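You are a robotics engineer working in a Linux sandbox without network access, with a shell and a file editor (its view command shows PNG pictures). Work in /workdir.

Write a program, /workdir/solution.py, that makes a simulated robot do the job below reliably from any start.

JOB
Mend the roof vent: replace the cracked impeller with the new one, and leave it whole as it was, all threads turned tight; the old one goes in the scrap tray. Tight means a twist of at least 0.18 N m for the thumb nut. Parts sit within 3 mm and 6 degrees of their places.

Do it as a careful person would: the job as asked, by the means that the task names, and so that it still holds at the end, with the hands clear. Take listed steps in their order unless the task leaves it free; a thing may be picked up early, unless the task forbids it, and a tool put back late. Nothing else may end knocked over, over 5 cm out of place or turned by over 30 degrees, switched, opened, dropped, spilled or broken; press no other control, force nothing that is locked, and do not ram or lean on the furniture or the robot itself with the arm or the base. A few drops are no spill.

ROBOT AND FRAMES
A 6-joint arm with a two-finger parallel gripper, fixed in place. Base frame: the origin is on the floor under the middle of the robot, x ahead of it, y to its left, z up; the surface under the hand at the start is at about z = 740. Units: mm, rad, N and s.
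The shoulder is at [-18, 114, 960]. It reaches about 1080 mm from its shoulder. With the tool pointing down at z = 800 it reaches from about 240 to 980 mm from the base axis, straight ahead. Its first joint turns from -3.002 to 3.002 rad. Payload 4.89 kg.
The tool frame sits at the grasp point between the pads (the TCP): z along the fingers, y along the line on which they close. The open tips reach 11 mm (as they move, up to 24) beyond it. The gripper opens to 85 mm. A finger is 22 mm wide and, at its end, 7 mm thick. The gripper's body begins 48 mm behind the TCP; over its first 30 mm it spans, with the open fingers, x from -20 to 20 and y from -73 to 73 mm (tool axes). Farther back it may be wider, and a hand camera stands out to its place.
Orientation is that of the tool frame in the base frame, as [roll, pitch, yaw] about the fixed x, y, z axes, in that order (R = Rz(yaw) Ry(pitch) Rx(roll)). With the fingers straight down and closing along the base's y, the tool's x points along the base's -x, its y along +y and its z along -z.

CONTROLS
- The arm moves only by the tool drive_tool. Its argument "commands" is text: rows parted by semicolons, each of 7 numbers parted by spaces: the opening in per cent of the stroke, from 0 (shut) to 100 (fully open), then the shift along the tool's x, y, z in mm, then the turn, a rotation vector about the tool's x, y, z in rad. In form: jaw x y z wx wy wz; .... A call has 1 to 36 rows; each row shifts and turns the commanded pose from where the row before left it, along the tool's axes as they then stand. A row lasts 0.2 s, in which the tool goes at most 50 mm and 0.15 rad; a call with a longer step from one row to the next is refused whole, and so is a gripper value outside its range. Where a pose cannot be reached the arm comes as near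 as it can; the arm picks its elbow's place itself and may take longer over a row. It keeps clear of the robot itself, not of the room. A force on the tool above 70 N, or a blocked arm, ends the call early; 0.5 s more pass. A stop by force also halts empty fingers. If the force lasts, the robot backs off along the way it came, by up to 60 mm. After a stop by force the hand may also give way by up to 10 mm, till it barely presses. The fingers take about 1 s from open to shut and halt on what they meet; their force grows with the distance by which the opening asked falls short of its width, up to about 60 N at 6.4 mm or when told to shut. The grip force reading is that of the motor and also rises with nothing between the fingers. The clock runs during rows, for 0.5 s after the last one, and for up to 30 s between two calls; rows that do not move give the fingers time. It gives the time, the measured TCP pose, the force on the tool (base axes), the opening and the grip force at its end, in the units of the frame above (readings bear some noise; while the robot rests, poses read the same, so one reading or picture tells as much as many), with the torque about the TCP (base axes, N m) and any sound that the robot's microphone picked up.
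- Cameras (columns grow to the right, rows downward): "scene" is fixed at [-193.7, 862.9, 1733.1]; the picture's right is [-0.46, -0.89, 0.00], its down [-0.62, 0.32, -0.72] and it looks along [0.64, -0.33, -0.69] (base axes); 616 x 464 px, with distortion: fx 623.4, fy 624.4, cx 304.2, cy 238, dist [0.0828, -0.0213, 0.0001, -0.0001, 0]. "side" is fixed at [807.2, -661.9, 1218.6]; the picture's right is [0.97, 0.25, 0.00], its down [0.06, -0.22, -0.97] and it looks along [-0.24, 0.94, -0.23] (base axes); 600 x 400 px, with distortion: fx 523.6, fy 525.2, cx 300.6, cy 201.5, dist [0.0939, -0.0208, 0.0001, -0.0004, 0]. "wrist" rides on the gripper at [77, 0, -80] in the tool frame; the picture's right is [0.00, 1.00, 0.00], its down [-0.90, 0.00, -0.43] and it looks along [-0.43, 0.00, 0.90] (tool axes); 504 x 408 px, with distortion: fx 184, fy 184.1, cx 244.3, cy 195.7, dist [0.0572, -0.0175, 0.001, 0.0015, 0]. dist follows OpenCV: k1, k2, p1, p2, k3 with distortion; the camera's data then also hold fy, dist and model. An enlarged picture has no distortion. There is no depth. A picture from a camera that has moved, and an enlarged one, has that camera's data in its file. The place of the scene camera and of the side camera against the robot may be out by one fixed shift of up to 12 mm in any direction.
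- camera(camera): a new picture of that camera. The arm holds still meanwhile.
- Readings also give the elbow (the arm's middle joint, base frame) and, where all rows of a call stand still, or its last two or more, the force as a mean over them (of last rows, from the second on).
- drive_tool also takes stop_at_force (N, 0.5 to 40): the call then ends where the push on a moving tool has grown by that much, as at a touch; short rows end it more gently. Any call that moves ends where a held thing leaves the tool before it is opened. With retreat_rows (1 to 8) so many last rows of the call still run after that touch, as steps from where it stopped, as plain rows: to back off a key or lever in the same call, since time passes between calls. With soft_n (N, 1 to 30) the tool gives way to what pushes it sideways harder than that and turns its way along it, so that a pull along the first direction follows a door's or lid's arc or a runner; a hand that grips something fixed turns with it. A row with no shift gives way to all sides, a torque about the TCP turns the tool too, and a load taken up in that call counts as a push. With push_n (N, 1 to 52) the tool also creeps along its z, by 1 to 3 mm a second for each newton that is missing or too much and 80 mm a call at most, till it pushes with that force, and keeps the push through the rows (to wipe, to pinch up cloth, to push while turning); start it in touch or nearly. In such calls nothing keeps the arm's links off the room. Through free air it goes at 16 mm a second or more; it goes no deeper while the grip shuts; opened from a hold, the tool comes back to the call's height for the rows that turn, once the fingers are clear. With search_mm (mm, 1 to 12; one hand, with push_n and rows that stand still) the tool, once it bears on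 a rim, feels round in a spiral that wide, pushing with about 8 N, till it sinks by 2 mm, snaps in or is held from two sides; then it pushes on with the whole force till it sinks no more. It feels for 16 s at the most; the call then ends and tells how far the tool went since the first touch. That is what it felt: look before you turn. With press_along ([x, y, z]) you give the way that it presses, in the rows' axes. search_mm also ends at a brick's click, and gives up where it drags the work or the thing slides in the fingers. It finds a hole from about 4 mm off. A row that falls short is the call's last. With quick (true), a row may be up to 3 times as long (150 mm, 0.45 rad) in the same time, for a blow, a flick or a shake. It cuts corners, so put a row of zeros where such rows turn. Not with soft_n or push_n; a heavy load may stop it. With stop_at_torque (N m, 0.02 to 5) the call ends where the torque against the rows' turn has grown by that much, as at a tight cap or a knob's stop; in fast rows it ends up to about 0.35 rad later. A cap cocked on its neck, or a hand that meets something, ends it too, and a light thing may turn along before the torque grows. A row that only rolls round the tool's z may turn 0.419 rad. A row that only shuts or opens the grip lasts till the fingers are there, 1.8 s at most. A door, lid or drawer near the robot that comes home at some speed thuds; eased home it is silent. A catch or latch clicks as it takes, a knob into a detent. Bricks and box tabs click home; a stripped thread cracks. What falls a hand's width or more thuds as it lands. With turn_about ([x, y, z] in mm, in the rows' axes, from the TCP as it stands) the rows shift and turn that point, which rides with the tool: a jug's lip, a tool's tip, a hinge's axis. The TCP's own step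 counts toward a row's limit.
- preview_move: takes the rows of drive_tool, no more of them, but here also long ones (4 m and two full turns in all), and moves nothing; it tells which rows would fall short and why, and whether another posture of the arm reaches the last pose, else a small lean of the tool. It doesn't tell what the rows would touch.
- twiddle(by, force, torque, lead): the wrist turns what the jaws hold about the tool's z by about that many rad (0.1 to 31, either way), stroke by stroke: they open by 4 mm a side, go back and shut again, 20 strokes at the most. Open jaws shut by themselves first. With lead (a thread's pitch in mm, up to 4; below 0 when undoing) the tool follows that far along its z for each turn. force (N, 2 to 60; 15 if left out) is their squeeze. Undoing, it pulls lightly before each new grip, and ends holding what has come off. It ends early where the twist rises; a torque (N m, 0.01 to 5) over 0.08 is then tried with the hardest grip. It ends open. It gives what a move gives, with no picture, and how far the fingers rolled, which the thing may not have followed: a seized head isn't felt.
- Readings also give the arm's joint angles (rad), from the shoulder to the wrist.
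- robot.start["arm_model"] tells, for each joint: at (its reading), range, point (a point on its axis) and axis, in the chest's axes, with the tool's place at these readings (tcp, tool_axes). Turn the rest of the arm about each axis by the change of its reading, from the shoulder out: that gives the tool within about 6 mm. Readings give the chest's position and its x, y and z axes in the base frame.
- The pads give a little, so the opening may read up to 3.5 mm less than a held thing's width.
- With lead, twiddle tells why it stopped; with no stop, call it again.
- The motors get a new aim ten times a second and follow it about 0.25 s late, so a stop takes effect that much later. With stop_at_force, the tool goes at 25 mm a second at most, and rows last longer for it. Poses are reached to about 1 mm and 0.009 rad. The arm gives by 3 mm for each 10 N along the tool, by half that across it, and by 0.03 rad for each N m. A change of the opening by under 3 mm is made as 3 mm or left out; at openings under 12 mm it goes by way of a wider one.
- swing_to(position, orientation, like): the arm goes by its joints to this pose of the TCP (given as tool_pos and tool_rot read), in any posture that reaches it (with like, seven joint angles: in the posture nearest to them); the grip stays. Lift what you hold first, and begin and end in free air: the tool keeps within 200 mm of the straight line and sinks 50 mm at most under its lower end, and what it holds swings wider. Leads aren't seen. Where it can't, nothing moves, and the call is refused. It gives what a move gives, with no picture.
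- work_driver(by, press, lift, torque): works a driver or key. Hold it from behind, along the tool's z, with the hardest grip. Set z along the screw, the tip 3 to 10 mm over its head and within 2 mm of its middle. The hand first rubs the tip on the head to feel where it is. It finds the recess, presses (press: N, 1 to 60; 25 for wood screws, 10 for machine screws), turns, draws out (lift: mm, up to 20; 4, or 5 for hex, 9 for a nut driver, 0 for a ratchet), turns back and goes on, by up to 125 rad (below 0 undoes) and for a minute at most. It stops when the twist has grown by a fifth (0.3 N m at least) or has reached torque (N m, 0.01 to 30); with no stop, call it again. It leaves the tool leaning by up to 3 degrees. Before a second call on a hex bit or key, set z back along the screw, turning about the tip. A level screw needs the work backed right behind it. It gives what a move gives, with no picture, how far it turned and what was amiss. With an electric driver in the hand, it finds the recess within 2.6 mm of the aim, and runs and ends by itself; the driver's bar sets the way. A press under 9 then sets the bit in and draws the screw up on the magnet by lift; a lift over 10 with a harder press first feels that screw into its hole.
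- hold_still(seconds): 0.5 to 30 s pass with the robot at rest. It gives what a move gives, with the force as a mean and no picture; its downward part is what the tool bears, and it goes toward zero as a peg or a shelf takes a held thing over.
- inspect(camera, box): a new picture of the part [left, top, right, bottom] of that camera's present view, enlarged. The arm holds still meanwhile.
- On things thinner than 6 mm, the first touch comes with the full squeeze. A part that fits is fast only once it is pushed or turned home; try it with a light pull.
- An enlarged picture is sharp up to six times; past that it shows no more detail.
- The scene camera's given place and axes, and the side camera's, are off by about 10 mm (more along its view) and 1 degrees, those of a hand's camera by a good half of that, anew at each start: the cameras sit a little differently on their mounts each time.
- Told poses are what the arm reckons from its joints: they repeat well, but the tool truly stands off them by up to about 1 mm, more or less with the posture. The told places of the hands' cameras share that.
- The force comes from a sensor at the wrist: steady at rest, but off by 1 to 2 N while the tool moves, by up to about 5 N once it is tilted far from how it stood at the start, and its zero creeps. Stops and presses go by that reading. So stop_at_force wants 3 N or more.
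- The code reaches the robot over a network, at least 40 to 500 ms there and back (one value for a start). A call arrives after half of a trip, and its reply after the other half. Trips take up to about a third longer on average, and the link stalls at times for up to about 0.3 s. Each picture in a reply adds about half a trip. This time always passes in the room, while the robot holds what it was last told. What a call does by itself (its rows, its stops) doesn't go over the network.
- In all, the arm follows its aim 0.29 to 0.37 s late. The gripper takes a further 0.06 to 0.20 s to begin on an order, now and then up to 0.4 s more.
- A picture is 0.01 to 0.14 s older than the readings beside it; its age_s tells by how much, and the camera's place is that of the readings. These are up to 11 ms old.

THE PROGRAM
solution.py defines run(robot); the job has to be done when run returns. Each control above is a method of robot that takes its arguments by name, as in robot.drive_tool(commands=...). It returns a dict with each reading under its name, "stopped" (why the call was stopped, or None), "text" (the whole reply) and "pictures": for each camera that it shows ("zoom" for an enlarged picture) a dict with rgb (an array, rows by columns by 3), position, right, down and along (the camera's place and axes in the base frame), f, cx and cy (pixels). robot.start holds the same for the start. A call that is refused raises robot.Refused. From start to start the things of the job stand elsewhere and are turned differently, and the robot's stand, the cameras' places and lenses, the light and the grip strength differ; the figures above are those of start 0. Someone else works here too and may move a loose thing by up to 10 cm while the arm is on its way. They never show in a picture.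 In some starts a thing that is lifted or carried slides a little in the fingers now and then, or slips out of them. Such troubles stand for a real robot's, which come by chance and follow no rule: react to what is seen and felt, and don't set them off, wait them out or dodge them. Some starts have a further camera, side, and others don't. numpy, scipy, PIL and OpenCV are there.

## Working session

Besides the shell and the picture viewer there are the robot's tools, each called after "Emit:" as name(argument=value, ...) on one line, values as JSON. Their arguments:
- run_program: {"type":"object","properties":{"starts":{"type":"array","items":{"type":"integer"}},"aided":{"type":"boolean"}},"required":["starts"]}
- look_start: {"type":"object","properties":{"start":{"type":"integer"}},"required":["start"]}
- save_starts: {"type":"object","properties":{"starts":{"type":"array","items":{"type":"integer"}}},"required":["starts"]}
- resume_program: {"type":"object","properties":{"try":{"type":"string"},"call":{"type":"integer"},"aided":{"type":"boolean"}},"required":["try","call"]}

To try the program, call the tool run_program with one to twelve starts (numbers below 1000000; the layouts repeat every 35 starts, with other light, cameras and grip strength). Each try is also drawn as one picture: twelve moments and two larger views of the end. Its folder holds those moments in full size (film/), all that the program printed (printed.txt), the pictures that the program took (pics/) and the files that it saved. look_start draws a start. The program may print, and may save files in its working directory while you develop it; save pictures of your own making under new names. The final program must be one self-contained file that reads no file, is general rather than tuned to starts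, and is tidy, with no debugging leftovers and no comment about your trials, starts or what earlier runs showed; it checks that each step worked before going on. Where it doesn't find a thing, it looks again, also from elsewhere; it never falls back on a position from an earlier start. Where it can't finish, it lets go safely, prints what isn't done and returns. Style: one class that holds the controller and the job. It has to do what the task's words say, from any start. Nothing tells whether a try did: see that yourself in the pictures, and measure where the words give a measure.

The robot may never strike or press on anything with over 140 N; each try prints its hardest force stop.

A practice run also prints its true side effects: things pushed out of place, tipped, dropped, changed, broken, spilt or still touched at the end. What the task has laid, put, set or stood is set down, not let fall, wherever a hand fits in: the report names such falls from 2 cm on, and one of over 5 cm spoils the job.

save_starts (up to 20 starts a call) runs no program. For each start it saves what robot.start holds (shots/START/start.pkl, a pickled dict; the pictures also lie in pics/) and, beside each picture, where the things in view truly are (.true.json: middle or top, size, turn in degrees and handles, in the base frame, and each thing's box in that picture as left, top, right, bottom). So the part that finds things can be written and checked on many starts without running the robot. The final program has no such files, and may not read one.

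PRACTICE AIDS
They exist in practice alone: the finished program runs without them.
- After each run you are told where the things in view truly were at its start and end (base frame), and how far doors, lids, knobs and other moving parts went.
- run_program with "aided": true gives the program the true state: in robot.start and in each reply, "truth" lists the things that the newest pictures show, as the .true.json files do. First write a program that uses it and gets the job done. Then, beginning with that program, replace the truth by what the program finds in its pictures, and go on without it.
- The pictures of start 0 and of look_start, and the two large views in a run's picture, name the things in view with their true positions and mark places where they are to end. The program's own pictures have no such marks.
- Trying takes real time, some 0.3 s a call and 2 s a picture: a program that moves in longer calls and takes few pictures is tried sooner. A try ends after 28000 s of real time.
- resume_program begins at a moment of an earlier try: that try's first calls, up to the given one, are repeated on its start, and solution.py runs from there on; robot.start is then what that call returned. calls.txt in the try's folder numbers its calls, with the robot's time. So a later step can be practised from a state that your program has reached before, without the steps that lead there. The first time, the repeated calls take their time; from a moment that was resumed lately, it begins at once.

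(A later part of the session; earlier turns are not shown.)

```bash
cd /workdir; sed -n 420,830p dev/main.py
```

```text
        smooth = cv2.GaussianBlur(16 * np.sqrt(view.raw.astype(np.float32)), (0, 0), 1.2)
        dx, dy = (cv2.Sobel(smooth, cv2.CV_32F, *order) / 8 for order in ((1, 0), (0, 1)))
        view.tensor = np.dstack([(dx * dx).sum(2), (dy * dy).sum(2), (dx * dy).sum(2)])
        view.noise = 2.5 * np.median(view.tensor[..., :2].sum(2)) + 0.2
        xx, yy, xy = cv2.split(view.tensor)
        field = np.dstack([xx - yy, 2 * xy]) / (xx + yy + 4 * view.noise)[..., None]
        view.field = cv2.GaussianBlur(field.astype(np.float32), (0, 0), 2)
        return view

    def in_sight(self, view, points):
        """Which of the points are in the picture and not behind the gripper."""
        pixels = project(view, points)
        shown = ((pixels > 3) & (pixels < np.array(view.rgb.shape[1::-1]) - 4)).all(-1)
        if view.camera != "wrist":
            return shown
        eye = apply(inv(self.tool), view.pose[:3, 3])
        rays = apply(inv(self.tool), points) - eye
        for plane in (13, 0, -13):
            share = (plane - eye[0]) / np.minimum(rays[..., 0], -1e-6)
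            aside = abs(eye[1] + share * rays[..., 1]) - self.width / 2
            behind = tip_reach(self.width) + 2 - eye[2] - share * rays[..., 2]
            shown &= ~((share < 1) & (behind > 0) & ((aside > -0.7) | (behind > 50))
                       & (aside < 16 + 1.3 * behind))
        return shown

    def behind_wall(self, view, points):
        """Which of the points the housing's wall hides."""
        rays = view.pose[:3, 3] - points
        shares = (self.bench + HOUSING_TOP - points[:, 2:]) / rays[:, 2:]
        below, above = (norm((points + share * rays - self.vent)[:, :2], axis=1) < HOUSING_BORE
                        for share in (0, shares.clip(0)))
        return below != above

    def top_view(self, view, centre, height, reach):
        """Grid points on a level square, their colours in the view, and which of them show."""
        steps = np.arange(-reach, reach + 1, CELL, dtype=float)
        points = np.dstack([*np.meshgrid(centre[0] + steps, centre[1] + steps),
                            np.full((len(steps),) * 2, height)])
        return points, sample(view.rgb, project(view, points)), self.in_sight(view, points)

    # ---- Fitting a part's edges to a picture ----

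    @staticmethod
    def core_edges(part, eye):
        """Points and tangents of the edges of the gripped cylinder, seen from the eye."""
        toward, distance = np.arctan2(eye[1], eye[0]), np.hypot(eye[0], eye[1])
        edges = []
        for radius, height, half in part.rings:
            near = np.arccos(min(radius / distance, 1))
            span = {"all": (0, 6.15), "near": (-0.9 * near, 0.9 * near),
                    "far": (near, 2 * np.pi - near)}[half]
            if span[1] > span[0]:
                count = int((span[1] - span[0]) * np.sqrt(radius) * 2) + 2
                edges.append(arc(radius, height, toward + np.linspace(*span, count)))
        radius = part.waist / 2
        if distance > 2 * radius and not part.offset:
            flanks = toward + np.arccos(radius / distance) * np.array([-1, 1])
            edges += [line(top, top - part.bite * UP, 6) for top in arc(radius, -1, flanks)[0]]
        return edges

    @staticmethod
    def outer_edges(part, eye):
        """The same for the cowl's rim, or for an impeller's blades and underside."""
        if not part.skirt:
            return []
        if part.skirt == "rim":
            return [arc(part.radius, COWL_RIM, np.arange(0, 6.28, 0.07))]
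        corners = np.array([(r, side * w, 0) for (r, w), side in
                            ((BLADE_ROOT, -1), (BLADE_TIP, -1), (BLADE_TIP, 1), (BLADE_ROOT, 1))])
        edges = [arc(4.9, -part.height, COMPASS[::2]), arc(13.9, -part.height, COMPASS)]
        edges = edges if eye[2] < -part.height else []
        for blade in BLADES:
            sight = (eye - blade[:3, 3]) @ blade[:3, :3]
            for start, end in zip(corners, corners[1:]):
                (x, y, _), (u, v, w) = end - start, sight - start
                outermost = np.copysign(EDGEWISE_IMPELLER.waist / 2, (x * v - y * u) * w)
                edges.append(line(*apply(blade, np.array([start, end]) + outermost * UP), 8))
        return edges

    def outline(self, view, part, pose, core=True, outer=True):
        """The visible edge points of a part at this pose, with their pixels and normals."""
        eye = apply(inv(pose), view.pose[:3, 3])
        edges = (self.core_edges(part, eye) if core else []) + (
            self.outer_edges(part, eye) if outer else [])
        points, tangents = map(np.vstack, zip(*edges))
        shown = self.in_sight(view, apply(pose, points))
        if outer and part.skirt == "blades":
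            shown &= ~behind_impeller(points, eye) & ~self.behind_wall(view, apply(pose, points))
        points, tangents = points[shown], tangents[shown]
        pixels = project(view, apply(pose, points))
        along = project(view, apply(pose, points + 0.1 * tangents)) - pixels
        normals = along[:, ::-1] * (1, -1) / (norm(along, axis=1, keepdims=True) + 1e-9)
        return points, pixels, normals

    @staticmethod
    def snap(view, pixels, normals, window):
        """The way along each normal to the nearest clear edge; nan where there is none."""
        if not len(pixels):
            return np.zeros(0)
        offsets = np.arange(-window - 1, window + 1.1, 0.5)
        tensor = sample(view.tensor, pixels[:, None] + offsets[:, None] * normals[:, None])
        x, y = normals.T
        across = np.einsum("nkc,cn->nk", tensor, [x * x, y * y, 2 * x * y])
        left, middle, right = across[:, :-2], across[:, 1:-1], across[:, 2:]
        peak = ((middle > left) & (middle >= right) & (middle > view.noise)
                & (middle > 0.7 * tensor[:, 1:-1, :2].sum(2)))
        exact = offsets[1:-1] + 0.25 * (right - left) / np.maximum(2 * middle - left - right, 1e-9)
        merit = peak * middle / (middle + 4 * view.noise) / (1 + (offsets[1:-1] / window) ** 2)
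        best = np.arange(len(pixels)), merit.argmax(1)
        return np.where(peak[best], exact[best], np.nan)

    def refine(self, view, part, pose, windows, outer):
        """Draws the pose onto the picture's edges. Returns it with its matches and quality."""
        bladed = outer and part.skirt == "blades"
        free = np.array([1, 1, bladed])  # a round outline tells no yaw
        for window in windows:
            points, pixels, normals = self.outline(view, part, pose, outer=outer)
            offsets = self.snap(view, pixels, normals, window)
            good = np.isfinite(offsets)
            on_blades = good & (norm(points[:, :2], axis=1) > BLADE_ROOT[0] + 2)
            if good.sum() < 30 or bladed and on_blades.sum() < 42:
                return None
            points, normals = points[good], normals[good]
            pixels = pixels[good] + offsets[good, None] * normals

            def misfit(change):
                moved = apply(pose @ pose_of(change[:3], change[3:] * free), points)
                return np.r_[((project(view, moved) - pixels) * normals).sum(1),
                             change * (0.02, 0.02, 0.02, 2, 2, 2)]

            solution = least_squares(misfit, np.zeros(6), loss="cauchy", f_scale=window / 3,
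                                     x_scale="jac", max_nfev=12)
            pose = pose @ pose_of(solution.x[:3], solution.x[3:] * free)
        tolerance = max(1.4, 0.3 * view.f[0] / norm(pose[:3, 3] - view.pose[:3, 3]))
        quality = (abs(solution.fun[:-6]) < tolerance).sum() / len(good)
        return SimpleNamespace(model=part, pose=pose, quality=quality, view=view,
                               points=points, pixels=pixels, normals=normals)

    def placings(self, view, part, guess):
        """The likeliest poses of the part's core anywhere in the picture, near the guess's."""
        field = view.field[::2, ::2].copy()
        eye, found = view.pose[:3, 3], []
        for scale, *tilt in product((0.86, 0.93, 1, 1.07, 1.15), (-0.3, 0, 0.3), (-0.3, 0, 0.3)):
            pose = guess @ pose_of(turn=(*tilt, 0))
            pose[:3, 3] = eye + scale * (guess[:3, 3] - eye)
            _, pixels, normals = self.outline(view, part, pose, outer=False)
            if len(pixels) < 40:
                continue
            corner = pixels.min(0)
            cells = np.rint((pixels - corner) / 2).astype(int)
            stencil = np.zeros((*(cells.max(0)[::-1] + 1), 2), np.float32)
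            x, y = normals.T
            np.add.at(stencil, (cells[:, 1], cells[:, 0]), np.c_[x * x - y * y, 2 * x * y])
            scores = cv2.matchTemplate(field, stencil, cv2.TM_CCORR) / len(pixels)
            depth = apply(inv(view.pose), pose[:3, 3])[2]
            for _ in range(3):
                _, score, _, best = cv2.minMaxLoc(scores)
                shift = view.pose[:3, :2] @ ((2 * np.array(best) - corner) * depth / view.f)
                if self.colour_suits(view, part, pose_of(shift) @ pose):
                    found.append((score, pose_of(shift) @ pose))
                    break
                cv2.circle(scores, best, max(stencil.shape) // 2, 0, -1)
        return [pose for _, pose in sorted(found, key=lambda entry: -entry[0])[:5]]

    def headstands(self, view, guess):
        """The likeliest poses near the guess of the cowl on its head, level or leaning."""
        field, found = cv2.GaussianBlur(view.field, (0, 0), 2), []
        shifts = np.array([[(x, y, 0)] for x, y in product(range(-45, 46, 3), repeat=2)])
        for lean, heading in ((0, 0), *product([COWL_LEAN], COMPASS)):
            pose = pose_of(self.bench * UP, heading * UP) @ on_its_head(lean)
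            pose[:2, 3] = guess[:2, 3]
            points, _, normals = self.outline(view, UPTURNED_COWL, pose)
            if len(points) > 100:
                x, y = normals.T
                edges = sample(field, project(view, apply(pose, points) + shifts))
                scores = (edges * np.c_[x * x - y * y, 2 * x * y]).mean((1, 2))
                found.append((scores.max(), pose_of(shifts[scores.argmax(), 0]) @ pose))
        return [pose for _, pose in sorted(found, key=lambda entry: -entry[0])[:3]]

    def tumblings(self, view, part, guess):
        """The likeliest poses of an impeller near the guess, whichever way up it lies."""
        eye = view.pose[:3, 3]
        ray = apply(guess, -part.height / 2 * UP) - eye
        # For twelve directions, how much of an edge there is within 2 mm of each fourth pixel.
        size = int(4.3 * view.f[0] / norm(ray)) | 1
        edges = (view.field @ arc(1, 0, np.arange(12) * np.pi / 6)[0][:, :2].T).clip(0, 0.4)
        edges = cv2.blur(cv2.dilate(edges, np.ones((size, size))), (size, size))[::4, ::4]
        edges = np.pad(edges.transpose(2, 0, 1), ((0, 0), (24, 24), (24, 24)))
        windows, found = sliding_window_view(edges, (49, 49), axis=(1, 2)), []
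        heights = (21, HOUSING_TOP) if self.off_axis(guess) < 130 else (21,)
        for height, turn in product(heights, Rotation.random(1200, 0).as_rotvec()):
            middle = eye + ray * (self.bench + height - eye[2]) / ray[2]
            pose = pose_of(middle, turn) @ pose_of(part.height / 2 * UP)
            _, pixels, normals = self.outline(view, part, pose)
            if len(pixels) > 100:
                directions = np.rint(np.arctan2(normals[:, 1], normals[:, 0]) * 12 / np.pi) % 12
                keys = np.unique(np.c_[directions, pixels[:, ::-1] / 4].round().astype(int), axis=0)
                _, score, _, best = cv2.minMaxLoc(windows[tuple(keys.T)].mean(0))
                shift = 4 * np.subtract(best, 24) * norm(middle - eye) / view.f
                found.append((score, pose_of(view.pose[:3, :2] @ shift) @ pose))
        return [pose for _, pose in sorted(found, key=lambda entry: -entry[0])[:10]]

    def with_blades_placed(self, view, part, pose):
        """The pose, turned and tilted about the hub's top to where the blades' edges fit best."""
        def fitting(turned):
            _, pixels, normals = self.outline(view, part, turned, core=False)
            x, y = normals.T
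            field = sample(view.field, pixels[None])[0] if len(pixels) else np.zeros((0, 2))
            return (field * np.c_[x * x - y * y, 2 * x * y]).sum()

        tilts = np.linspace(-0.16, 0.16, 5)
        yaws = np.linspace(-BLADE_GAP / 2, BLADE_GAP / 2, 18, endpoint=False)
        return max((pose @ pose_of(turn=(x, y, 0)) @ pose_of(turn=yaw * UP)
                    for x, y, yaw in product(tilts, tilts, yaws)), key=fitting)

    def colour_suits(self, view, part, pose):
        """Whether the part's core has its colour; the top may glare, the wall may mirror."""
        def colours(radius, height, spread):
            points = arc(radius, height, np.arctan2(y, x) + np.linspace(-spread, spread, 12))[0]
            return sample(view.rgb, project(view, apply(pose, points))[None])

        x, y, _ = apply(inv(pose), view.pose[:3, 3])
        top, wall = colours(9, 0, 3), colours(part.waist / 2, -5, 0.7)
        vivid = has_hue(np.hstack([top, wall]), (RED[0], BRASS[1]), 0.5).mean()
        if not part.hues:
            return max(vivid, is_brass(top).mean()) <= 0.4
        glare = (has_hue(top, (RED[0], BRASS[1]), 0.2) & (top.max(2) > 215)).mean()
        top_suits = has_hue(top, part.hues, 0.1) | (top.min(2) > 225)
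        return (max(vivid, glare) > 0.4
                and max(top_suits.mean(), has_hue(wall, part.hues).mean()) > 0.5)

    def best_of(self, fits, least=0.55):
        """The best of the fits that have the right colour and this quality at least, or None."""
        sound = [fit for fit in fits if fit and fit.quality > least
                 and self.colour_suits(fit.view, fit.model, fit.pose)]
        return max(sound, key=lambda fit: fit.quality, default=None)

    def match(self, view, part, guess):
        """The best fit of the part in an enlarged view, or None if it does not show."""
        if part == UPTURNED_COWL:
            poses, windows = self.headstands(view, guess), (12, 9, 5, 3, 2)
        else:
            poses, windows = self.placings(view, part, guess), (5, 3, 2)
        fits = []
        for pose in poses:
            fit = self.refine(view, part, pose, windows, outer=False)
            if fit and part.skirt:
                pose = fit.pose if part == COWL else self.with_blades_placed(view, part, fit.pose)
                fit = self.refine(view, part, pose, (9, 5, 3, 2), outer=True)
            fits.append(fit)
            if self.best_of([fit], 0.8):
                break
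        return self.best_of(fits)

    def close_up(self, part, guess, slack, camera="wrist"):
        """An enlarged view of all within the slack of the guessed pose, without moving."""
        return self.zoom(camera, apply(guess, -0.4 * part.height * UP), part.radius + slack)

    def sight(self, part, guess, slack):
        return self.recognise(self.close_up(part, guess, slack), part, guess)

    def recognise(self, view, part, guess):
        """The part's fit in the view, upright or as it may lie after a fall."""
        fit = self.match(view, part, guess)
        if part in (OLD, NEW) and part in self.where and (not fit or part in self.fallen):
            return self.best_of([fit] + [self.refine(view, part, pose, (16, 12, 9, 5, 3, 2), True)
                                         for pose in [guess] + self.tumblings(view, part, guess)])
        if part == COWL and not fit and self.vent is not None:
            upturned = self.match(view, UPTURNED_COWL, guess)
            if upturned and self.off_axis(upturned.pose) > 100:
                return upturned
        if part == NUT:
            upturned = self.match(view, UPTURNED_NUT, guess)
            if upturned and (not fit or upturned.quality > fit.quality + 0.05):
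                return upturned
        return fit

    # ---- Fitting the nut's silhouette, however it lies ----

    @staticmethod
    def silhouette(view, guess):
        """The extents of the view's largest brass patch that may be the nut, or None."""
        brass = is_brass(cv2.blur(view.rgb, (3, 3))).astype(np.uint8)
        brass = cv2.morphologyEx(brass, cv2.MORPH_OPEN, np.ones((3, 3)))
        count, labels = cv2.connectedComponents(cv2.dilate(brass, np.ones((9, 9))))
        scale = view.f[0] / norm(guess[:3, 3] - view.pose[:3, 3])
        patches = [np.argwhere(labels * brass == label)[:, ::-1] for label in range(1, count)]
        for patch in sorted(patches, key=len, reverse=True):
            reach = extents(patch)
            if 12 < (reach + np.roll(reach, len(COMPASS) // 2)).max() / scale < 48:
                return reach
        return None

    def cylinder(self, outlines, guess):
        """The nut's middle and axis from (view, extents) pairs. Some of it may be hidden."""
        def misfit(values):
            points = apply(pose_of(values[:3], (*values[3:], 0)), rims)
            excess = np.concatenate([(extents(project(view, points)) - reach) / view.f[0]
                                     * norm(guess - view.pose[:3, 3]) for view, reach in outlines])
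            return np.r_[np.where(excess > 0, np.log1p(2 * abs(excess)) / 2, excess),
                         20 * max(self.bench - 1 - points[:, 2].min(), 0)]

        rims = np.vstack([arc(NUT.radius, side * NUT.height / 2, COMPASS)[0] for side in (-1, 1)])
        tilts = [(0.1, 0.1), *arc(1.3, 0, COMPASS[::4])[0][:, :2]]
        best = min((least_squares(misfit, (*guess, *tilt), loss="soft_l1", f_scale=0.5,
                                  x_scale=(1, 1, 1, 0.1, 0.1)) for tilt in tilts),
                   key=lambda solution: solution.cost)
        axis = pose_of(turn=(*best.x[3:], 0))[:3, 2]
        return best.x[:3], axis * np.copysign(1, axis[2]), np.median(abs(best.fun))

    # ---- Finding things ----

    def in_bounds(self, part, points):
        """Which points are in reach, and by the part's last place or the vent but not behind it."""
        distance = norm((points - self.arm_axis)[..., :2], axis=-1)
        in_reach = (distance > 280) & (distance < 1050)
        if self.vent is None:
            return in_reach
        offsets = apply(inv(self.vent_frame()), points)
        near = norm(offsets[..., :2], axis=-1) < 356 + part.radius
        near &= offsets[..., 0] < (220 if part == NEW else 130)
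        if part in self.where:
            near |= norm((points - self.where[part][:3, 3])[..., :2], axis=-1) < 125
        return in_reach & near

    def vent_frame(self):
        """The vent's place, with x pointing away from the arm."""
        x, y = (self.vent - self.arm_axis)[:2]
        return pose_of(self.vent, np.arctan2(y, x) * UP)

    def blobs(self, view, part):
        """Poses at which the view's colours suggest the part, the likeliest first."""
        centre, reach, height = (self.arm_axis, 1100, SEAT[COWL]) if self.vent is None else (
            self.vent, 500, part.height)
        height += self.bench
        points, rgb, shown = self.top_view(view, centre, height - min(0.4 * part.height, 9), reach)
        grey = rgb.mean(2) + 5
        if part.hues:
            mask = has_hue(rgb, part.hues)
        elif part == COWL:  # as pale as the bench, but warmer
            red, green, _ = cv2.split(cv2.GaussianBlur(rgb.astype(np.float32), (0, 0), 1) + 5)
            usual = shown & (norm((points - centre)[..., :2], axis=2) < 0.55 * reach)
            mask = ((red / green > 1.03 * np.median((red / green)[usual]))
                    & (grey > 0.7 * np.median(grey[usual])))
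        else:
            mask = (grey < 0.8 * ring_mean(grey, 70, 120)) & ~has_hue(rgb, (-180, 180))
        score = (ring_mean(mask & shown, 0, 0.9 * part.radius)
                 - ring_mean(mask & shown, 1.4 * part.radius, 2.5 * part.radius))
        if part == COWL:
            hat = self.top_view(view, centre, height + COWL_RIM + 4, reach)[1].mean(2) + 5
            bright = ring_mean(hat, 46, 66)
            spread = np.sqrt(abs(ring_mean(hat ** 2, 46, 66) - bright ** 2))
            knob = (bright - ring_mean(np.where(shown, grey, 255), 0, 11) - 2 * spread) / bright
            score = np.maximum(knob, score) if COWL in self.fallen else knob
        score = cv2.GaussianBlur(score * shown * self.in_bounds(part, points), (0, 0), 1)
        guesses = []
        while len(guesses) < 4 and score.max() > 0.15:
            cell = cv2.minMaxLoc(score)[3]
            guesses.append(pose_of((*points[cell[::-1]][:2], height)))
            cv2.circle(score, cell, (part.radius + 20) // CELL, 0, -1)
        return guesses

    def lookouts(self):
        """Yields views of the work place: the fixed camera's and the hand's from many sides."""
        if self.vent is None:
            yield self.look("scene")
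            start = self.facing(self.tool[:3, 3])
            places = [self.arm_axis * (1, 1, 0) + (600 * np.cos(a), 600 * np.sin(a), 0)
                      for a in start + np.array([0.2, 0.7, -0.3, 1.2, -0.8])]
            stations = [(place + (self.bench + 320) * UP, 0) for place in places]
        else:
            stations = [(apply(self.vent_frame(), np.array([ahead, left, LOOKOUT])), roll)
                        for ahead, left, roll in ((-90, 0, 0), (0, 130, 0), (0, -130, 0),
                                                  (-10, 0, SWING), (-220, 150, 0), (-220, -150, 0))]
        for position, roll in stations:
            self.travel(self.pointing_down(position, roll))
            yield self.look()
        yield self.look("scene")

    def search(self, part):
        """Yields rough poses of the part, looking from one place after another."""
        for view in self.lookouts():
            guesses = self.blobs(view, part)
            if part in self.where:
                guesses.append(pose_of(self.vent + SEAT[part] * UP))
                guesses.sort(key=lambda guess: norm(guess[:2, 3] - self.where[part][:2, 3]))
            for guess in guesses:
                close_up = self.close_up(part, guess, 25, view.camera)
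                fit = self.recognise(close_up, part, guess)
                if fit and self.in_bounds(part, fit.pose[:3, 3]):
                    yield fit.pose
                elif part == NUT and self.silhouette(close_up, guess) is not None:
                    yield guess

    def plausible(self, part, pose):
        """Whether the part could lie there: on the bench, or on the vent if it is close to it."""
        highest = SEAT[part] + 25 if self.off_axis(pose) < part.radius + 85 else part.height + 40
        return (self.in_bounds(part, pose[:3, 3]) and tilt_of(pose) < 0.8
                and part.height / 2 - 5 < pose[2, 3] - self.bench < highest)

    def scout(self, part, guess):
        """Checks a rough guess from high above and feels its way down to a closer look."""
        if not self.in_bounds(part, guess[:3, 3]):
            return None
        self.travel(self.pointing_down((*guess[:2, 3], self.bench + LOOKOUT)) @ pose_of((60, 0, 0)))
        view, pose = self.close_up(part, guess, 45), None
        fit = self.recognise(view, part, guess)
        if fit and self.plausible(part, fit.pose) and not (part == NUT and self.sunken(fit.pose)):
            self.shape[part] = fit.model
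            pose = self.examine(part, fit.pose) if self.descend(part, fit.pose) else None
        if pose is None and part == NUT:
```

```bash
cd /workdir; sed -n 830,1240p dev/main.py
```

```text
        if pose is None and part == NUT:
            return self.trace_nut(view, guess)
        if pose is None and part != COWL:
            return self.trace_impeller(part, fit.pose if fit else guess)
        return pose

    def descend(self, part, pose):
        """Feels its way down to hover over the part. Returns whether the way was free."""
        hover = self.hover(part, pose)
        self.travel(raised(hover, max(self.aim[2, 3] - hover[2, 3], 0)))
        if self.feel(hover[:3, 3] - self.aim[:3, 3], 5):
            self.rise()
            return False
        return True

    def circle(self, part, guess, height):
        """Yields enlarged views of the guess from three sides, keeping off the placard."""
        ahead, aside, _ = apply(inv(self.vent_frame()), guess[:3, 3])
        station = apply(self.vent_frame(), np.array([min(ahead, PLACARD_GAP - 60), aside, height]))
        for roll in (-2, 0, 2):
            self.travel(self.pointing_down(station, roll))
            yield self.close_up(part, guess, 45 if part == NUT else 30)

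    def close_in(self, part, shape, pose):
        """Comes down over a traced part and returns its pose, if the way is free."""
        self.shape[part] = shape
        self.jaws(shape.gape)
        if not self.descend(part, pose):
            return None
        exact = self.examine(part, pose) if shape.rings else None
        return pose if exact is None else exact

    def trace_impeller(self, part, guess):
        """Measures an impeller in the best of three views and picks a hold that is not too flat."""
        fits = [self.recognise(view, part, guess) for view in self.circle(part, guess, 170)]
        fit = self.best_of([fit for fit in fits if fit and self.plausible(
            part, pose_of(apply(fit.pose, -part.height / 2 * UP)))])
        if not fit:
            return None
        holds = [(part, fit.pose), (EDGEWISE_IMPELLER, min(fit.pose @ TIPS, key=tilt_of)),
                 (UPTURNED_IMPELLER, fit.pose @ STUBS[0])]
        shape, pose = min(holds, key=lambda hold: (tilt_of(hold[1]) > 0.97,
                                                   self.holds_tried.count(hold[0])))
        self.holds_tried.append(shape)
        return self.close_in(part, shape, pose)

    def trace_nut(self, view, guess):
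        """Measures the nut by its silhouettes, in this view and from three sides."""
        reach = self.silhouette(view, guess)
        if reach is None:
            return None
        right, down, left, up = reach[::len(COMPASS) // 4]
        pixel = np.array([right - left, down - up]) / 2
        eye, ray = view.pose[:3, 3], view.pose[:3, :3] @ (*(pixel - view.centre) / view.f, 1)
        guess = pose_of(eye + ray * (self.bench + HOUSING_TOP / 2 - eye[2]) / ray[2])
        outlines = [(view, reach)]
        for view in self.circle(NUT, guess, 130):
            outlines.append((view, self.silhouette(view, guess)))
        outlines = [outline for outline in outlines if outline[1] is not None]
        middle, axis, misfit = self.cylinder(outlines, guess[:3, 3])
        if len(outlines) < 3 or misfit > 1.2 or not self.plausible(NUT, pose_of(middle)):
            return None
        if self.sunken(pose_of(middle)) and self.fitted() and middle[2] < self.bench + BLADE_FOOT:
            self.where[NUT] = pose_of(middle)
            self.fallen.discard(NUT)
            raise LookupError("the thumb nut lies under the blades")
        fit = not self.sunken(pose_of(middle)) and self.recognise(view, NUT, pose_of(middle))
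        if fit and fit.quality > 0.7:  # where a face shows, its edges tell the tilt better
            return self.close_in(NUT, fit.model, fit.pose)
        return self.close_in(NUT, *self.lying(middle, axis))

    def lying(self, middle, axis):
        """The shape and the pose by which to take the nut with this middle and axis."""
        if self.sunken(pose_of(middle)) and (axis[2] > 0.6 or not self.fitted()):
            x, y, z = middle - self.vent
            inward = min(np.hypot(x, y), 34)  # this leaves the fingers room by the wall
            return SUNKEN_NUT, pose_of(self.vent, np.arctan2(y, x) * UP) @ pose_of((inward, 0, z))
        if axis[2] > 0.75:
            tilt = np.cross(UP, axis) * np.arccos(axis[2]) / norm(axis[:2])
            return NUT, pose_of(middle + axis * NUT.height / 2, tilt)
        axis = axis * np.copysign(1, axis @ self.where[NUT][:3, 1])
        return EDGEWISE_NUT, (pose_of(middle, np.arctan2(-axis[0], axis[1]) * UP)
                              @ pose_of(turn=(np.clip(axis[2], -0.44, 0.44), 0, 0)))

    def examine(self, part, guess):
        """Brings the hand over the guess and measures the part there. None if it isn't there."""
        for _ in range(3):
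            self.travel(self.hover(part, guess))
            fit = self.sight(part, guess, 16)
            if not fit or not self.plausible(part, fit.pose):
                return None
            if part == NUT and self.off_axis(fit.pose) > 5 and fit.quality < 0.7:
                return None  # it may lie askew
            self.shape[part] = fit.model
            pose = self.supported(part, fit)
            shift, guess = norm(pose[:3, 3] - guess[:3, 3]), pose
            if shift < 10:
                return guess
        return None

    def supported(self, part, fit):
        """The fit's pose. The small nut's distance is taken from what it stands on."""
        if part != NUT or tilt_of(fit.pose) > 0.12:
            return fit.pose
        ray = fit.pose[:3, 3] - fit.view.pose[:3, 3]
        line_of_sight = fit.pose[:3, 3] + np.arange(-6, 6, 0.1)[:, None] * ray / norm(ray)
        for miss in (norm((line_of_sight - self.vent)[:, :2], axis=1),
                     abs(line_of_sight[:, 2] - self.bench - part.height)):
            if miss.min() < 1.2:
                return pose_of(line_of_sight[miss.argmin()])
        return fit.pose

    def find(self, part):
        """Measures the part where it stood last, or else searches; the hand ends over it."""
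        self.jaws(part.gape)
        last, pose = self.where.get(part), None
        standing = last is not None and tilt_of(last) < 0.12 and self.shape[part].rings
        if standing and part not in self.fallen:
            pose = self.examine(part, last)
        guesses = chain([] if last is None else [last], self.search(part), self.search(part))
        while pose is None:
            self.shape[part], guess = part, next(guesses, None)
            if guess is None:
                raise LookupError(f"the {part.name} is nowhere to be seen")
            pose = self.scout(part, guess)
        if part == COWL:
            pose = pose @ pose_of(turn=(yaw_of(last) - yaw_of(pose)) * UP)
        self.where[part] = pose
        self.fallen.discard(part)
        return pose

    def spot_tray(self, view):
        """Notes the tray's pose on the bench if the view shows it. Returns whether it does."""
        red, shown = True, True
        for height in (0, TRAY_RIM):
            points, rgb, visible = self.top_view(view, self.vent, self.bench + height, 440)
            if self.held and view.camera == "wrist":
                load = apply(self.tool @ self.grip, BLADE_LEVEL * UP) - view.pose[:3, 3]
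                rays = points - view.pose[:3, 3]
                passing = norm(np.cross(rays, load), axis=2) / norm(rays, axis=2)
                visible &= passing > self.held.radius
            red, shown = red & has_hue(rgb, RED), shown & visible
        votes = (np.where(red, 1, -0.5) * shown).astype(np.float32)
        x, y = np.meshgrid(*[np.arange(-120, 121, CELL)] * 2)
        found = []
        for yaw in np.arange(0, np.pi / 2, 0.05):
            edge = np.maximum(abs(x * np.cos(yaw) + y * np.sin(yaw)),
                              abs(y * np.cos(yaw) - x * np.sin(yaw))) - TRAY_SIDE / 2
            stencil = (edge < 0) * 1.0 - ((edge > 0) & (edge < 14))
            _, score, _, cell = cv2.minMaxLoc(cv2.filter2D(votes, -1, stencil))
            found.append((score / (edge < 0).sum(), cell[::-1], yaw))
        score, cell, yaw = max(found)
        if score > 0.3:
            self.tray = pose_of((*points[cell][:2], self.bench), yaw * UP)
        return score > 0.3

    def find_tray(self):
        if not self.spot_tray(self.look()) and not any(map(self.spot_tray, self.lookouts())):
            raise RuntimeError("the scrap tray is nowhere to be seen")

    def stand_back(self):
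        self.travel(self.pointing_down(apply(self.vent_frame(), np.array([-150, 0, 280]))))

    def survey(self, part):
        """Maps how much bare bench there is about each point, once this part is picked up."""
        self.stand_back()
        view = self.look()
        self.spot_tray(view)
        points, rgb, shown = self.top_view(view, self.vent, self.bench, 480)
        tone = cv2.GaussianBlur(np.log(rgb.astype(np.float32) + 10), (0, 0), 1.3)
        plain = shown & (np.hypot(*np.gradient(tone, axis=(0, 1))).max(2) < 0.022)
        _, labels = cv2.connectedComponents(plain.astype(np.uint8), connectivity=4)
        near = plain & (norm(points - self.vent, axis=2) < 280)
        bare = labels == np.bincount(labels[near], minlength=2)[1:].argmax() + 1
        if part == NUT and self.parked(part, self.where[part]):
            bare |= norm(points - self.where[part][:3, 3], axis=2) < 3 * part.radius
        self.floor = points, CELL * cv2.distanceTransform(bare.astype(np.uint8), cv2.DIST_L2, 5)

    def clear_spots(self, part):
        """The points of the bench with room for the part and the hand, those near it first."""
        points, room = self.floor
        distance = norm((points - self.arm_axis)[..., :2], axis=2)
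        handy = (distance > 380) & (distance < 860) & self.in_bounds(part, points)
        free = handy & (room >= part.radius + 12)
        if not free.any():
            raise RuntimeError(f"there is no room to put the {part.name} down")
        way = norm((points - self.where[part][:3, 3])[..., :2], axis=2)
        merit = np.minimum(room, part.radius + 45) - 0.05 * way
        return points[free][np.argsort(-merit[free])]

    def block_spot(self, spot, radius):
        points, room = self.floor
        self.floor = points, np.minimum(room, norm(points - spot, axis=2) - radius)

    # ---- Measuring the vent and the wrist camera ----

    def adjust(self, fits, top=None):
        """Solves for the camera's mount and the knob's place; top is its height, if felt."""
        def misfit(values):
            mount, errors = pose_of(values[:3], values[3:6]), []
            for fit in fits:
                fit.view.pose = fit.view.told @ mount
                pixels = project(fit.view, fit.points @ levelled[id(fit)].T + values[6:])
                errors.append(((pixels - fit.pixels) * fit.normals).sum(1))
            errors = np.concatenate(errors)
            return np.r_[errors / np.sqrt(1 + abs(errors)), values[:3] / 10, values[3:6] * 50,
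                         0 if top is None else 100 * (values[8] - top)]

        levelled = {id(fit): pose_of(turn=yaw_of(fit.pose) * UP)[:3, :3] for fit in fits}
        solution = least_squares(misfit, np.r_[np.zeros(6), fits[0].pose[:3, 3]], x_scale="jac")
        if np.median(abs(solution.fun)) > 0.8:
            raise RuntimeError("the views of the cowl do not agree")
        self.mount = pose_of(solution.x[:3], solution.x[3:6])
        return solution.x[6:]

    def balance(self, fits):
        """Sets the wrist camera's colour gains from the near side of the cowl's hat."""
        colours = []
        for fit in fits:
            x, y, _ = apply(inv(fit.pose), fit.view.pose[:3, 3])
            hat = arc(55, COWL_RIM + 5, np.arctan2(y, x) + np.linspace(-1.2, 1.2, 24))[0]
            colours.append(sample(fit.view.raw, project(fit.view, apply(fit.pose, hat))[None])[0])
        gains = CREAM / np.median(np.vstack(colours), axis=0)
        self.gains = gains / gains.min()

    def find_vent(self):
        for rough in self.search(COWL):
            try:
                return self.measure_vent(pose_of((*rough[:2, 3], self.bench + SEAT[COWL])))
            except self.troubles as trouble:
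                print(f"Setback: {trouble}")
                self.rise()
        raise RuntimeError("the vent is nowhere to be seen")

    def measure_vent(self, guess):
        """Views the cowl from all round and feels its knob. This also sets up the wrist camera."""
        self.jaws(STROKE)
        self.travel(self.pointing_down(guess[:3, 3] + 100 * UP))
        fit = self.sight(COWL, guess, 50)
        if not fit or tilt_of(fit.pose) > 0.3:
            raise RuntimeError("the cowl is not where it seemed to be")
        knob, fits = fit.pose[:3, 3], []
        for left, height, roll, lean in ((40, 75, 0, 0), (-40, 75, 0, 0), (0, 50, 0, 0.3),
                                         (0, 45, 2.1, 0), (0, 45, 0, 0), (0, 45, -2.1, 0)):
            station = self.pointing_down(knob + height * UP, roll, lean) @ pose_of((0, left, 0))
            self.move(self.within_reach(station))
            fits.append(self.sight(COWL, pose_of(knob), 20))
        fits = [fit for fit in fits if fit]
        if len(fits) < 5:
            raise RuntimeError("the cowl did not show from all sides")
        self.balance(fits)
        knob = self.adjust(fits)
        self.jaws(0)
        self.move(self.within_reach(self.pointing_down(knob + (tip_reach(0) + 15) * UP)))
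        touched = self.feel(-30 * UP)
        top = self.tool[2, 3] - tip_reach(0)
        self.move(self.within_reach(raised(self.aim, 25)))
        if not touched:
            raise RuntimeError("the fingers did not meet the cowl's knob")
        knob = self.adjust(fits, top)
        self.bench = top - SEAT[COWL]
        self.vent = np.array([*knob[:2], self.bench])
        self.where = {part: pose_of(self.vent + SEAT[part] * UP) for part in (COWL, NUT, OLD)}

    def sight_posts(self):
        """The yaw of the seated cowl's posts. Seen from low down, they are paler than the gaps."""
        station = apply(self.vent_frame(), np.array([-150, 0, 170]))
        self.travel(self.pointing_down(station, lean=0.5))
        view = self.zoom("wrist", self.vent + HOUSING_TOP * UP, COWL.radius)
        yaws = yaw_of(self.vent_frame()) + np.pi + POST_GAP * np.arange(-60, 60) / 60
        wall = self.vent + [arc(60, HOUSING_TOP + height, yaws)[0] for height in range(4, 14)]
        blue = sample(view.rgb, project(view, wall))[..., 2].reshape(-1, 60).mean(0)
        contrast = sum(np.roll(blue, shift) * np.sign(5 - abs(shift)) for shift in range(-10, 11))
        return yaws[contrast.argmax()]

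    # ---- Handling parts ----

    def off_axis(self, pose):
        return norm(pose[:2, 3] - self.vent[:2])

    def sunken(self, pose):
        return 5 < self.off_axis(pose) < HOUSING_BORE

    def fitted(self):
        """The impeller that is on the spindle, if any."""
        return next((part for part in (OLD, NEW)
                     if part in self.where and self.off_axis(self.where[part]) < 5), None)

    def seated(self, part, pose):
        return (self.off_axis(pose) < 2.5 and tilt_of(pose) < 0.07
                and abs(pose[2, 3] - self.bench - SEAT[part]) < 1.6)

    def landing(self, part, pose):
        """Where a part that falls from this pose is likeliest to end."""
        top = SEAT[part] if self.off_axis(pose) < HOUSING_RADIUS else part.height
        return pose_of((*pose[:2, 3], self.bench + top), yaw_of(pose) * UP)

    def underside(self):
        """The height of the held part's foot."""
        return apply(self.tool @ self.grip, -self.shape[self.held].height * UP)[2]

    def clearance(self, part, points):
        """The least distance from the hand's points to the known things, other than this part."""
        def distance(centre):
            return norm(points[:, :2] - centre[:2], axis=1)

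        # Each thing is given by how far the points lie beside it and by the height of its top.
        off_axis = distance(self.vent)
        wall = np.maximum(off_axis - HOUSING_RADIUS, HOUSING_BORE - off_axis)
        things = [(wall, self.bench + HOUSING_TOP), (off_axis - 4, self.bench + SPINDLE_TIP)]
        ahead, _, height = apply(inv(self.vent_frame()), points).T
        things.append((PLACARD_GAP + PLACARD_SLOPE * height - ahead, np.inf))
        for other, pose in self.where.items():
            if other != part:
                beside, top = distance(pose[:3, 3]), pose[2, 3]
                things += [(beside - other.waist / 2, top), (beside - other.radius, top - 21)]
        things += [(distance(snag) - 8, snag[2]) for snag in self.snags]
        if self.tray is not None:
            square = abs(apply(inv(self.tray), points)[:, :2]).max(1)
            things.append((abs(square - TRAY_SIDE / 2 + 2) - 3, self.bench + TRAY_RIM))
        return min(np.maximum(beside, points[:, 2] - top).min() for beside, top in things)

    def has_room(self, tools, opening):
        """Whether the hand, in all these poses, clears what is known and is low over bare bench."""
        hand = np.array([apply(tool, hand_points(opening)) for tool in tools])
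        grid, room = self.floor
        bare = sample(room.astype(np.float32), (hand - grid[0, 0])[..., :2] / CELL) > 4
        high = hand[..., 2] > self.bench + NEW.height + ROOM
        return (bare | high).all() and self.clearance(self.held, np.vstack(hand)) > ROOM

    def stance(self, part, pose):
        """The tool pose that grips the part at this pose, in reach and clear of its neighbours."""
        shape, facing = self.shape[part], self.facing(pose[:3, 3])
        tilt, yaw = tilt_and_yaw(pose)
        # The tool follows the part's tilt if it is a clear one, but may fall short by a share.
        shortfalls = np.linspace(0, 1, 5) if norm(tilt) > 0.07 else [1]
        rise = max(self.bench + SEAT[NUT] + HEADROOM + part.height - pose[2, 3], 45)
        hand = hand_points(shape.gape)
        rolls, leans = np.linspace(-2.4, 2.4, 33), np.arange(0, 0.62, 0.05)
        if shape == UPTURNED_IMPELLER:
            shortfalls = [0]
        elif not shape.rings:
            rolls = wrap(yaw - facing + np.array([0, np.pi]))
            rolls, leans = rolls[abs(rolls) < SWING], np.linspace(-0.4, 0.4, 9)

        def awkwardness(choice):
            return np.abs(choice) @ (2, 20, 0.4, 30 * norm(tilt))

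        best, best_merit = None, -np.inf
        inside = self.off_axis(pose) < (HOUSING_BORE if part == NUT else 5)
        for choice in sorted(product(rolls, leans, (0, -5, 5), shortfalls), key=awkwardness):
            if ROOM - awkwardness(choice) <= best_merit:
                break
            roll, lean, aside, shortfall = choice
            bite = shape.bite - 11 * abs(np.sin(lean))
            pads = (pose_of(pose[:3, 3], tilt) @ pose_of(-bite / 2 * UP, (facing + roll) * UP)
                    @ pose_of((aside, shape.offset, 0), (0, -lean, 0)))
            pads[:, :3] = pose_of(turn=-shortfall * tilt) @ pads[:, :3]
            tool = pads @ pose_of((tip_reach(shape.waist) - bite / 2) * UP) @ TOOL_DOWN
            excess = max(self.stretch(pose_of(shift) @ tool)
                         for shift in (0 * UP, 45 * pose[:3, 2], rise * UP)) - MAX_STRETCH
            droop = self.bench + WRIST_HEIGHT - self.arm_axis[2] - self.wrist_at(tool)[1]
            room = ROOM if inside else self.clearance(part, apply(tool, hand))
            merit = (min(room, ROOM) + 2 * min(room - 3, 0) - 10 * max(excess, droop, 0)
                     - awkwardness(choice))
            if merit > best_merit:
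                best, best_merit = tool, merit
        return best

    def hover(self, part, pose):
        """The tool pose over a part from which it is measured and then taken."""
        return pose_of(45 * pose[:3, 2]) @ self.stance(part, pose)

    def close_on(self, part):
        self.jaws(0)
        if abs(self.width - self.shape[part].waist) > self.shape[part].play:
            self.jaws(self.shape[part].gape)
            raise RuntimeError(f"the fingers missed the {part.name}")
        self.held, self.grip = part, inv(self.tool) @ self.where[part]
        self.holds_tried = []

    def release(self, gap=14):
        part, self.held = self.held, None
        self.where[part] = self.tool @ self.grip
        self.jaws(self.shape[part].waist + gap)

    def grasp(self, part):
        """Comes down on a part that has just been found and grips it."""
        goal = self.stance(part, self.where[part])
        self.move(pose_of(45 * self.where[part][:3, 2]) @ goal)
        touched = self.feel(goal[:3, 3] - self.aim[:3, 3], 3)
        if touched and norm(self.tool[:3, 3] - goal[:3, 3]) > self.shape[part].play:
            self.snags += [apply(self.tool, np.array([0, side * (self.width / 2 + 4), 22]))
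                           for side in (-1, 1)]
            raise RuntimeError(f"the fingers met something on their way to the {part.name}")
        self.close_on(part)
        self.check_grip()

    def resists(self):
        """Whether the held part withstands a light pull. If not, it ends a little raised."""
        self.rest()
        slack, height = self.thrust, self.aim[2, 3]
        for _ in range(4):
            self.nudge(1.6)
            if self.thrust < slack - 4.5:
                self.nudge(height - self.aim[2, 3])
                return True
        return False

    def take(self, part):
        """Grips a part that has just been found and frees it from the vent."""
```

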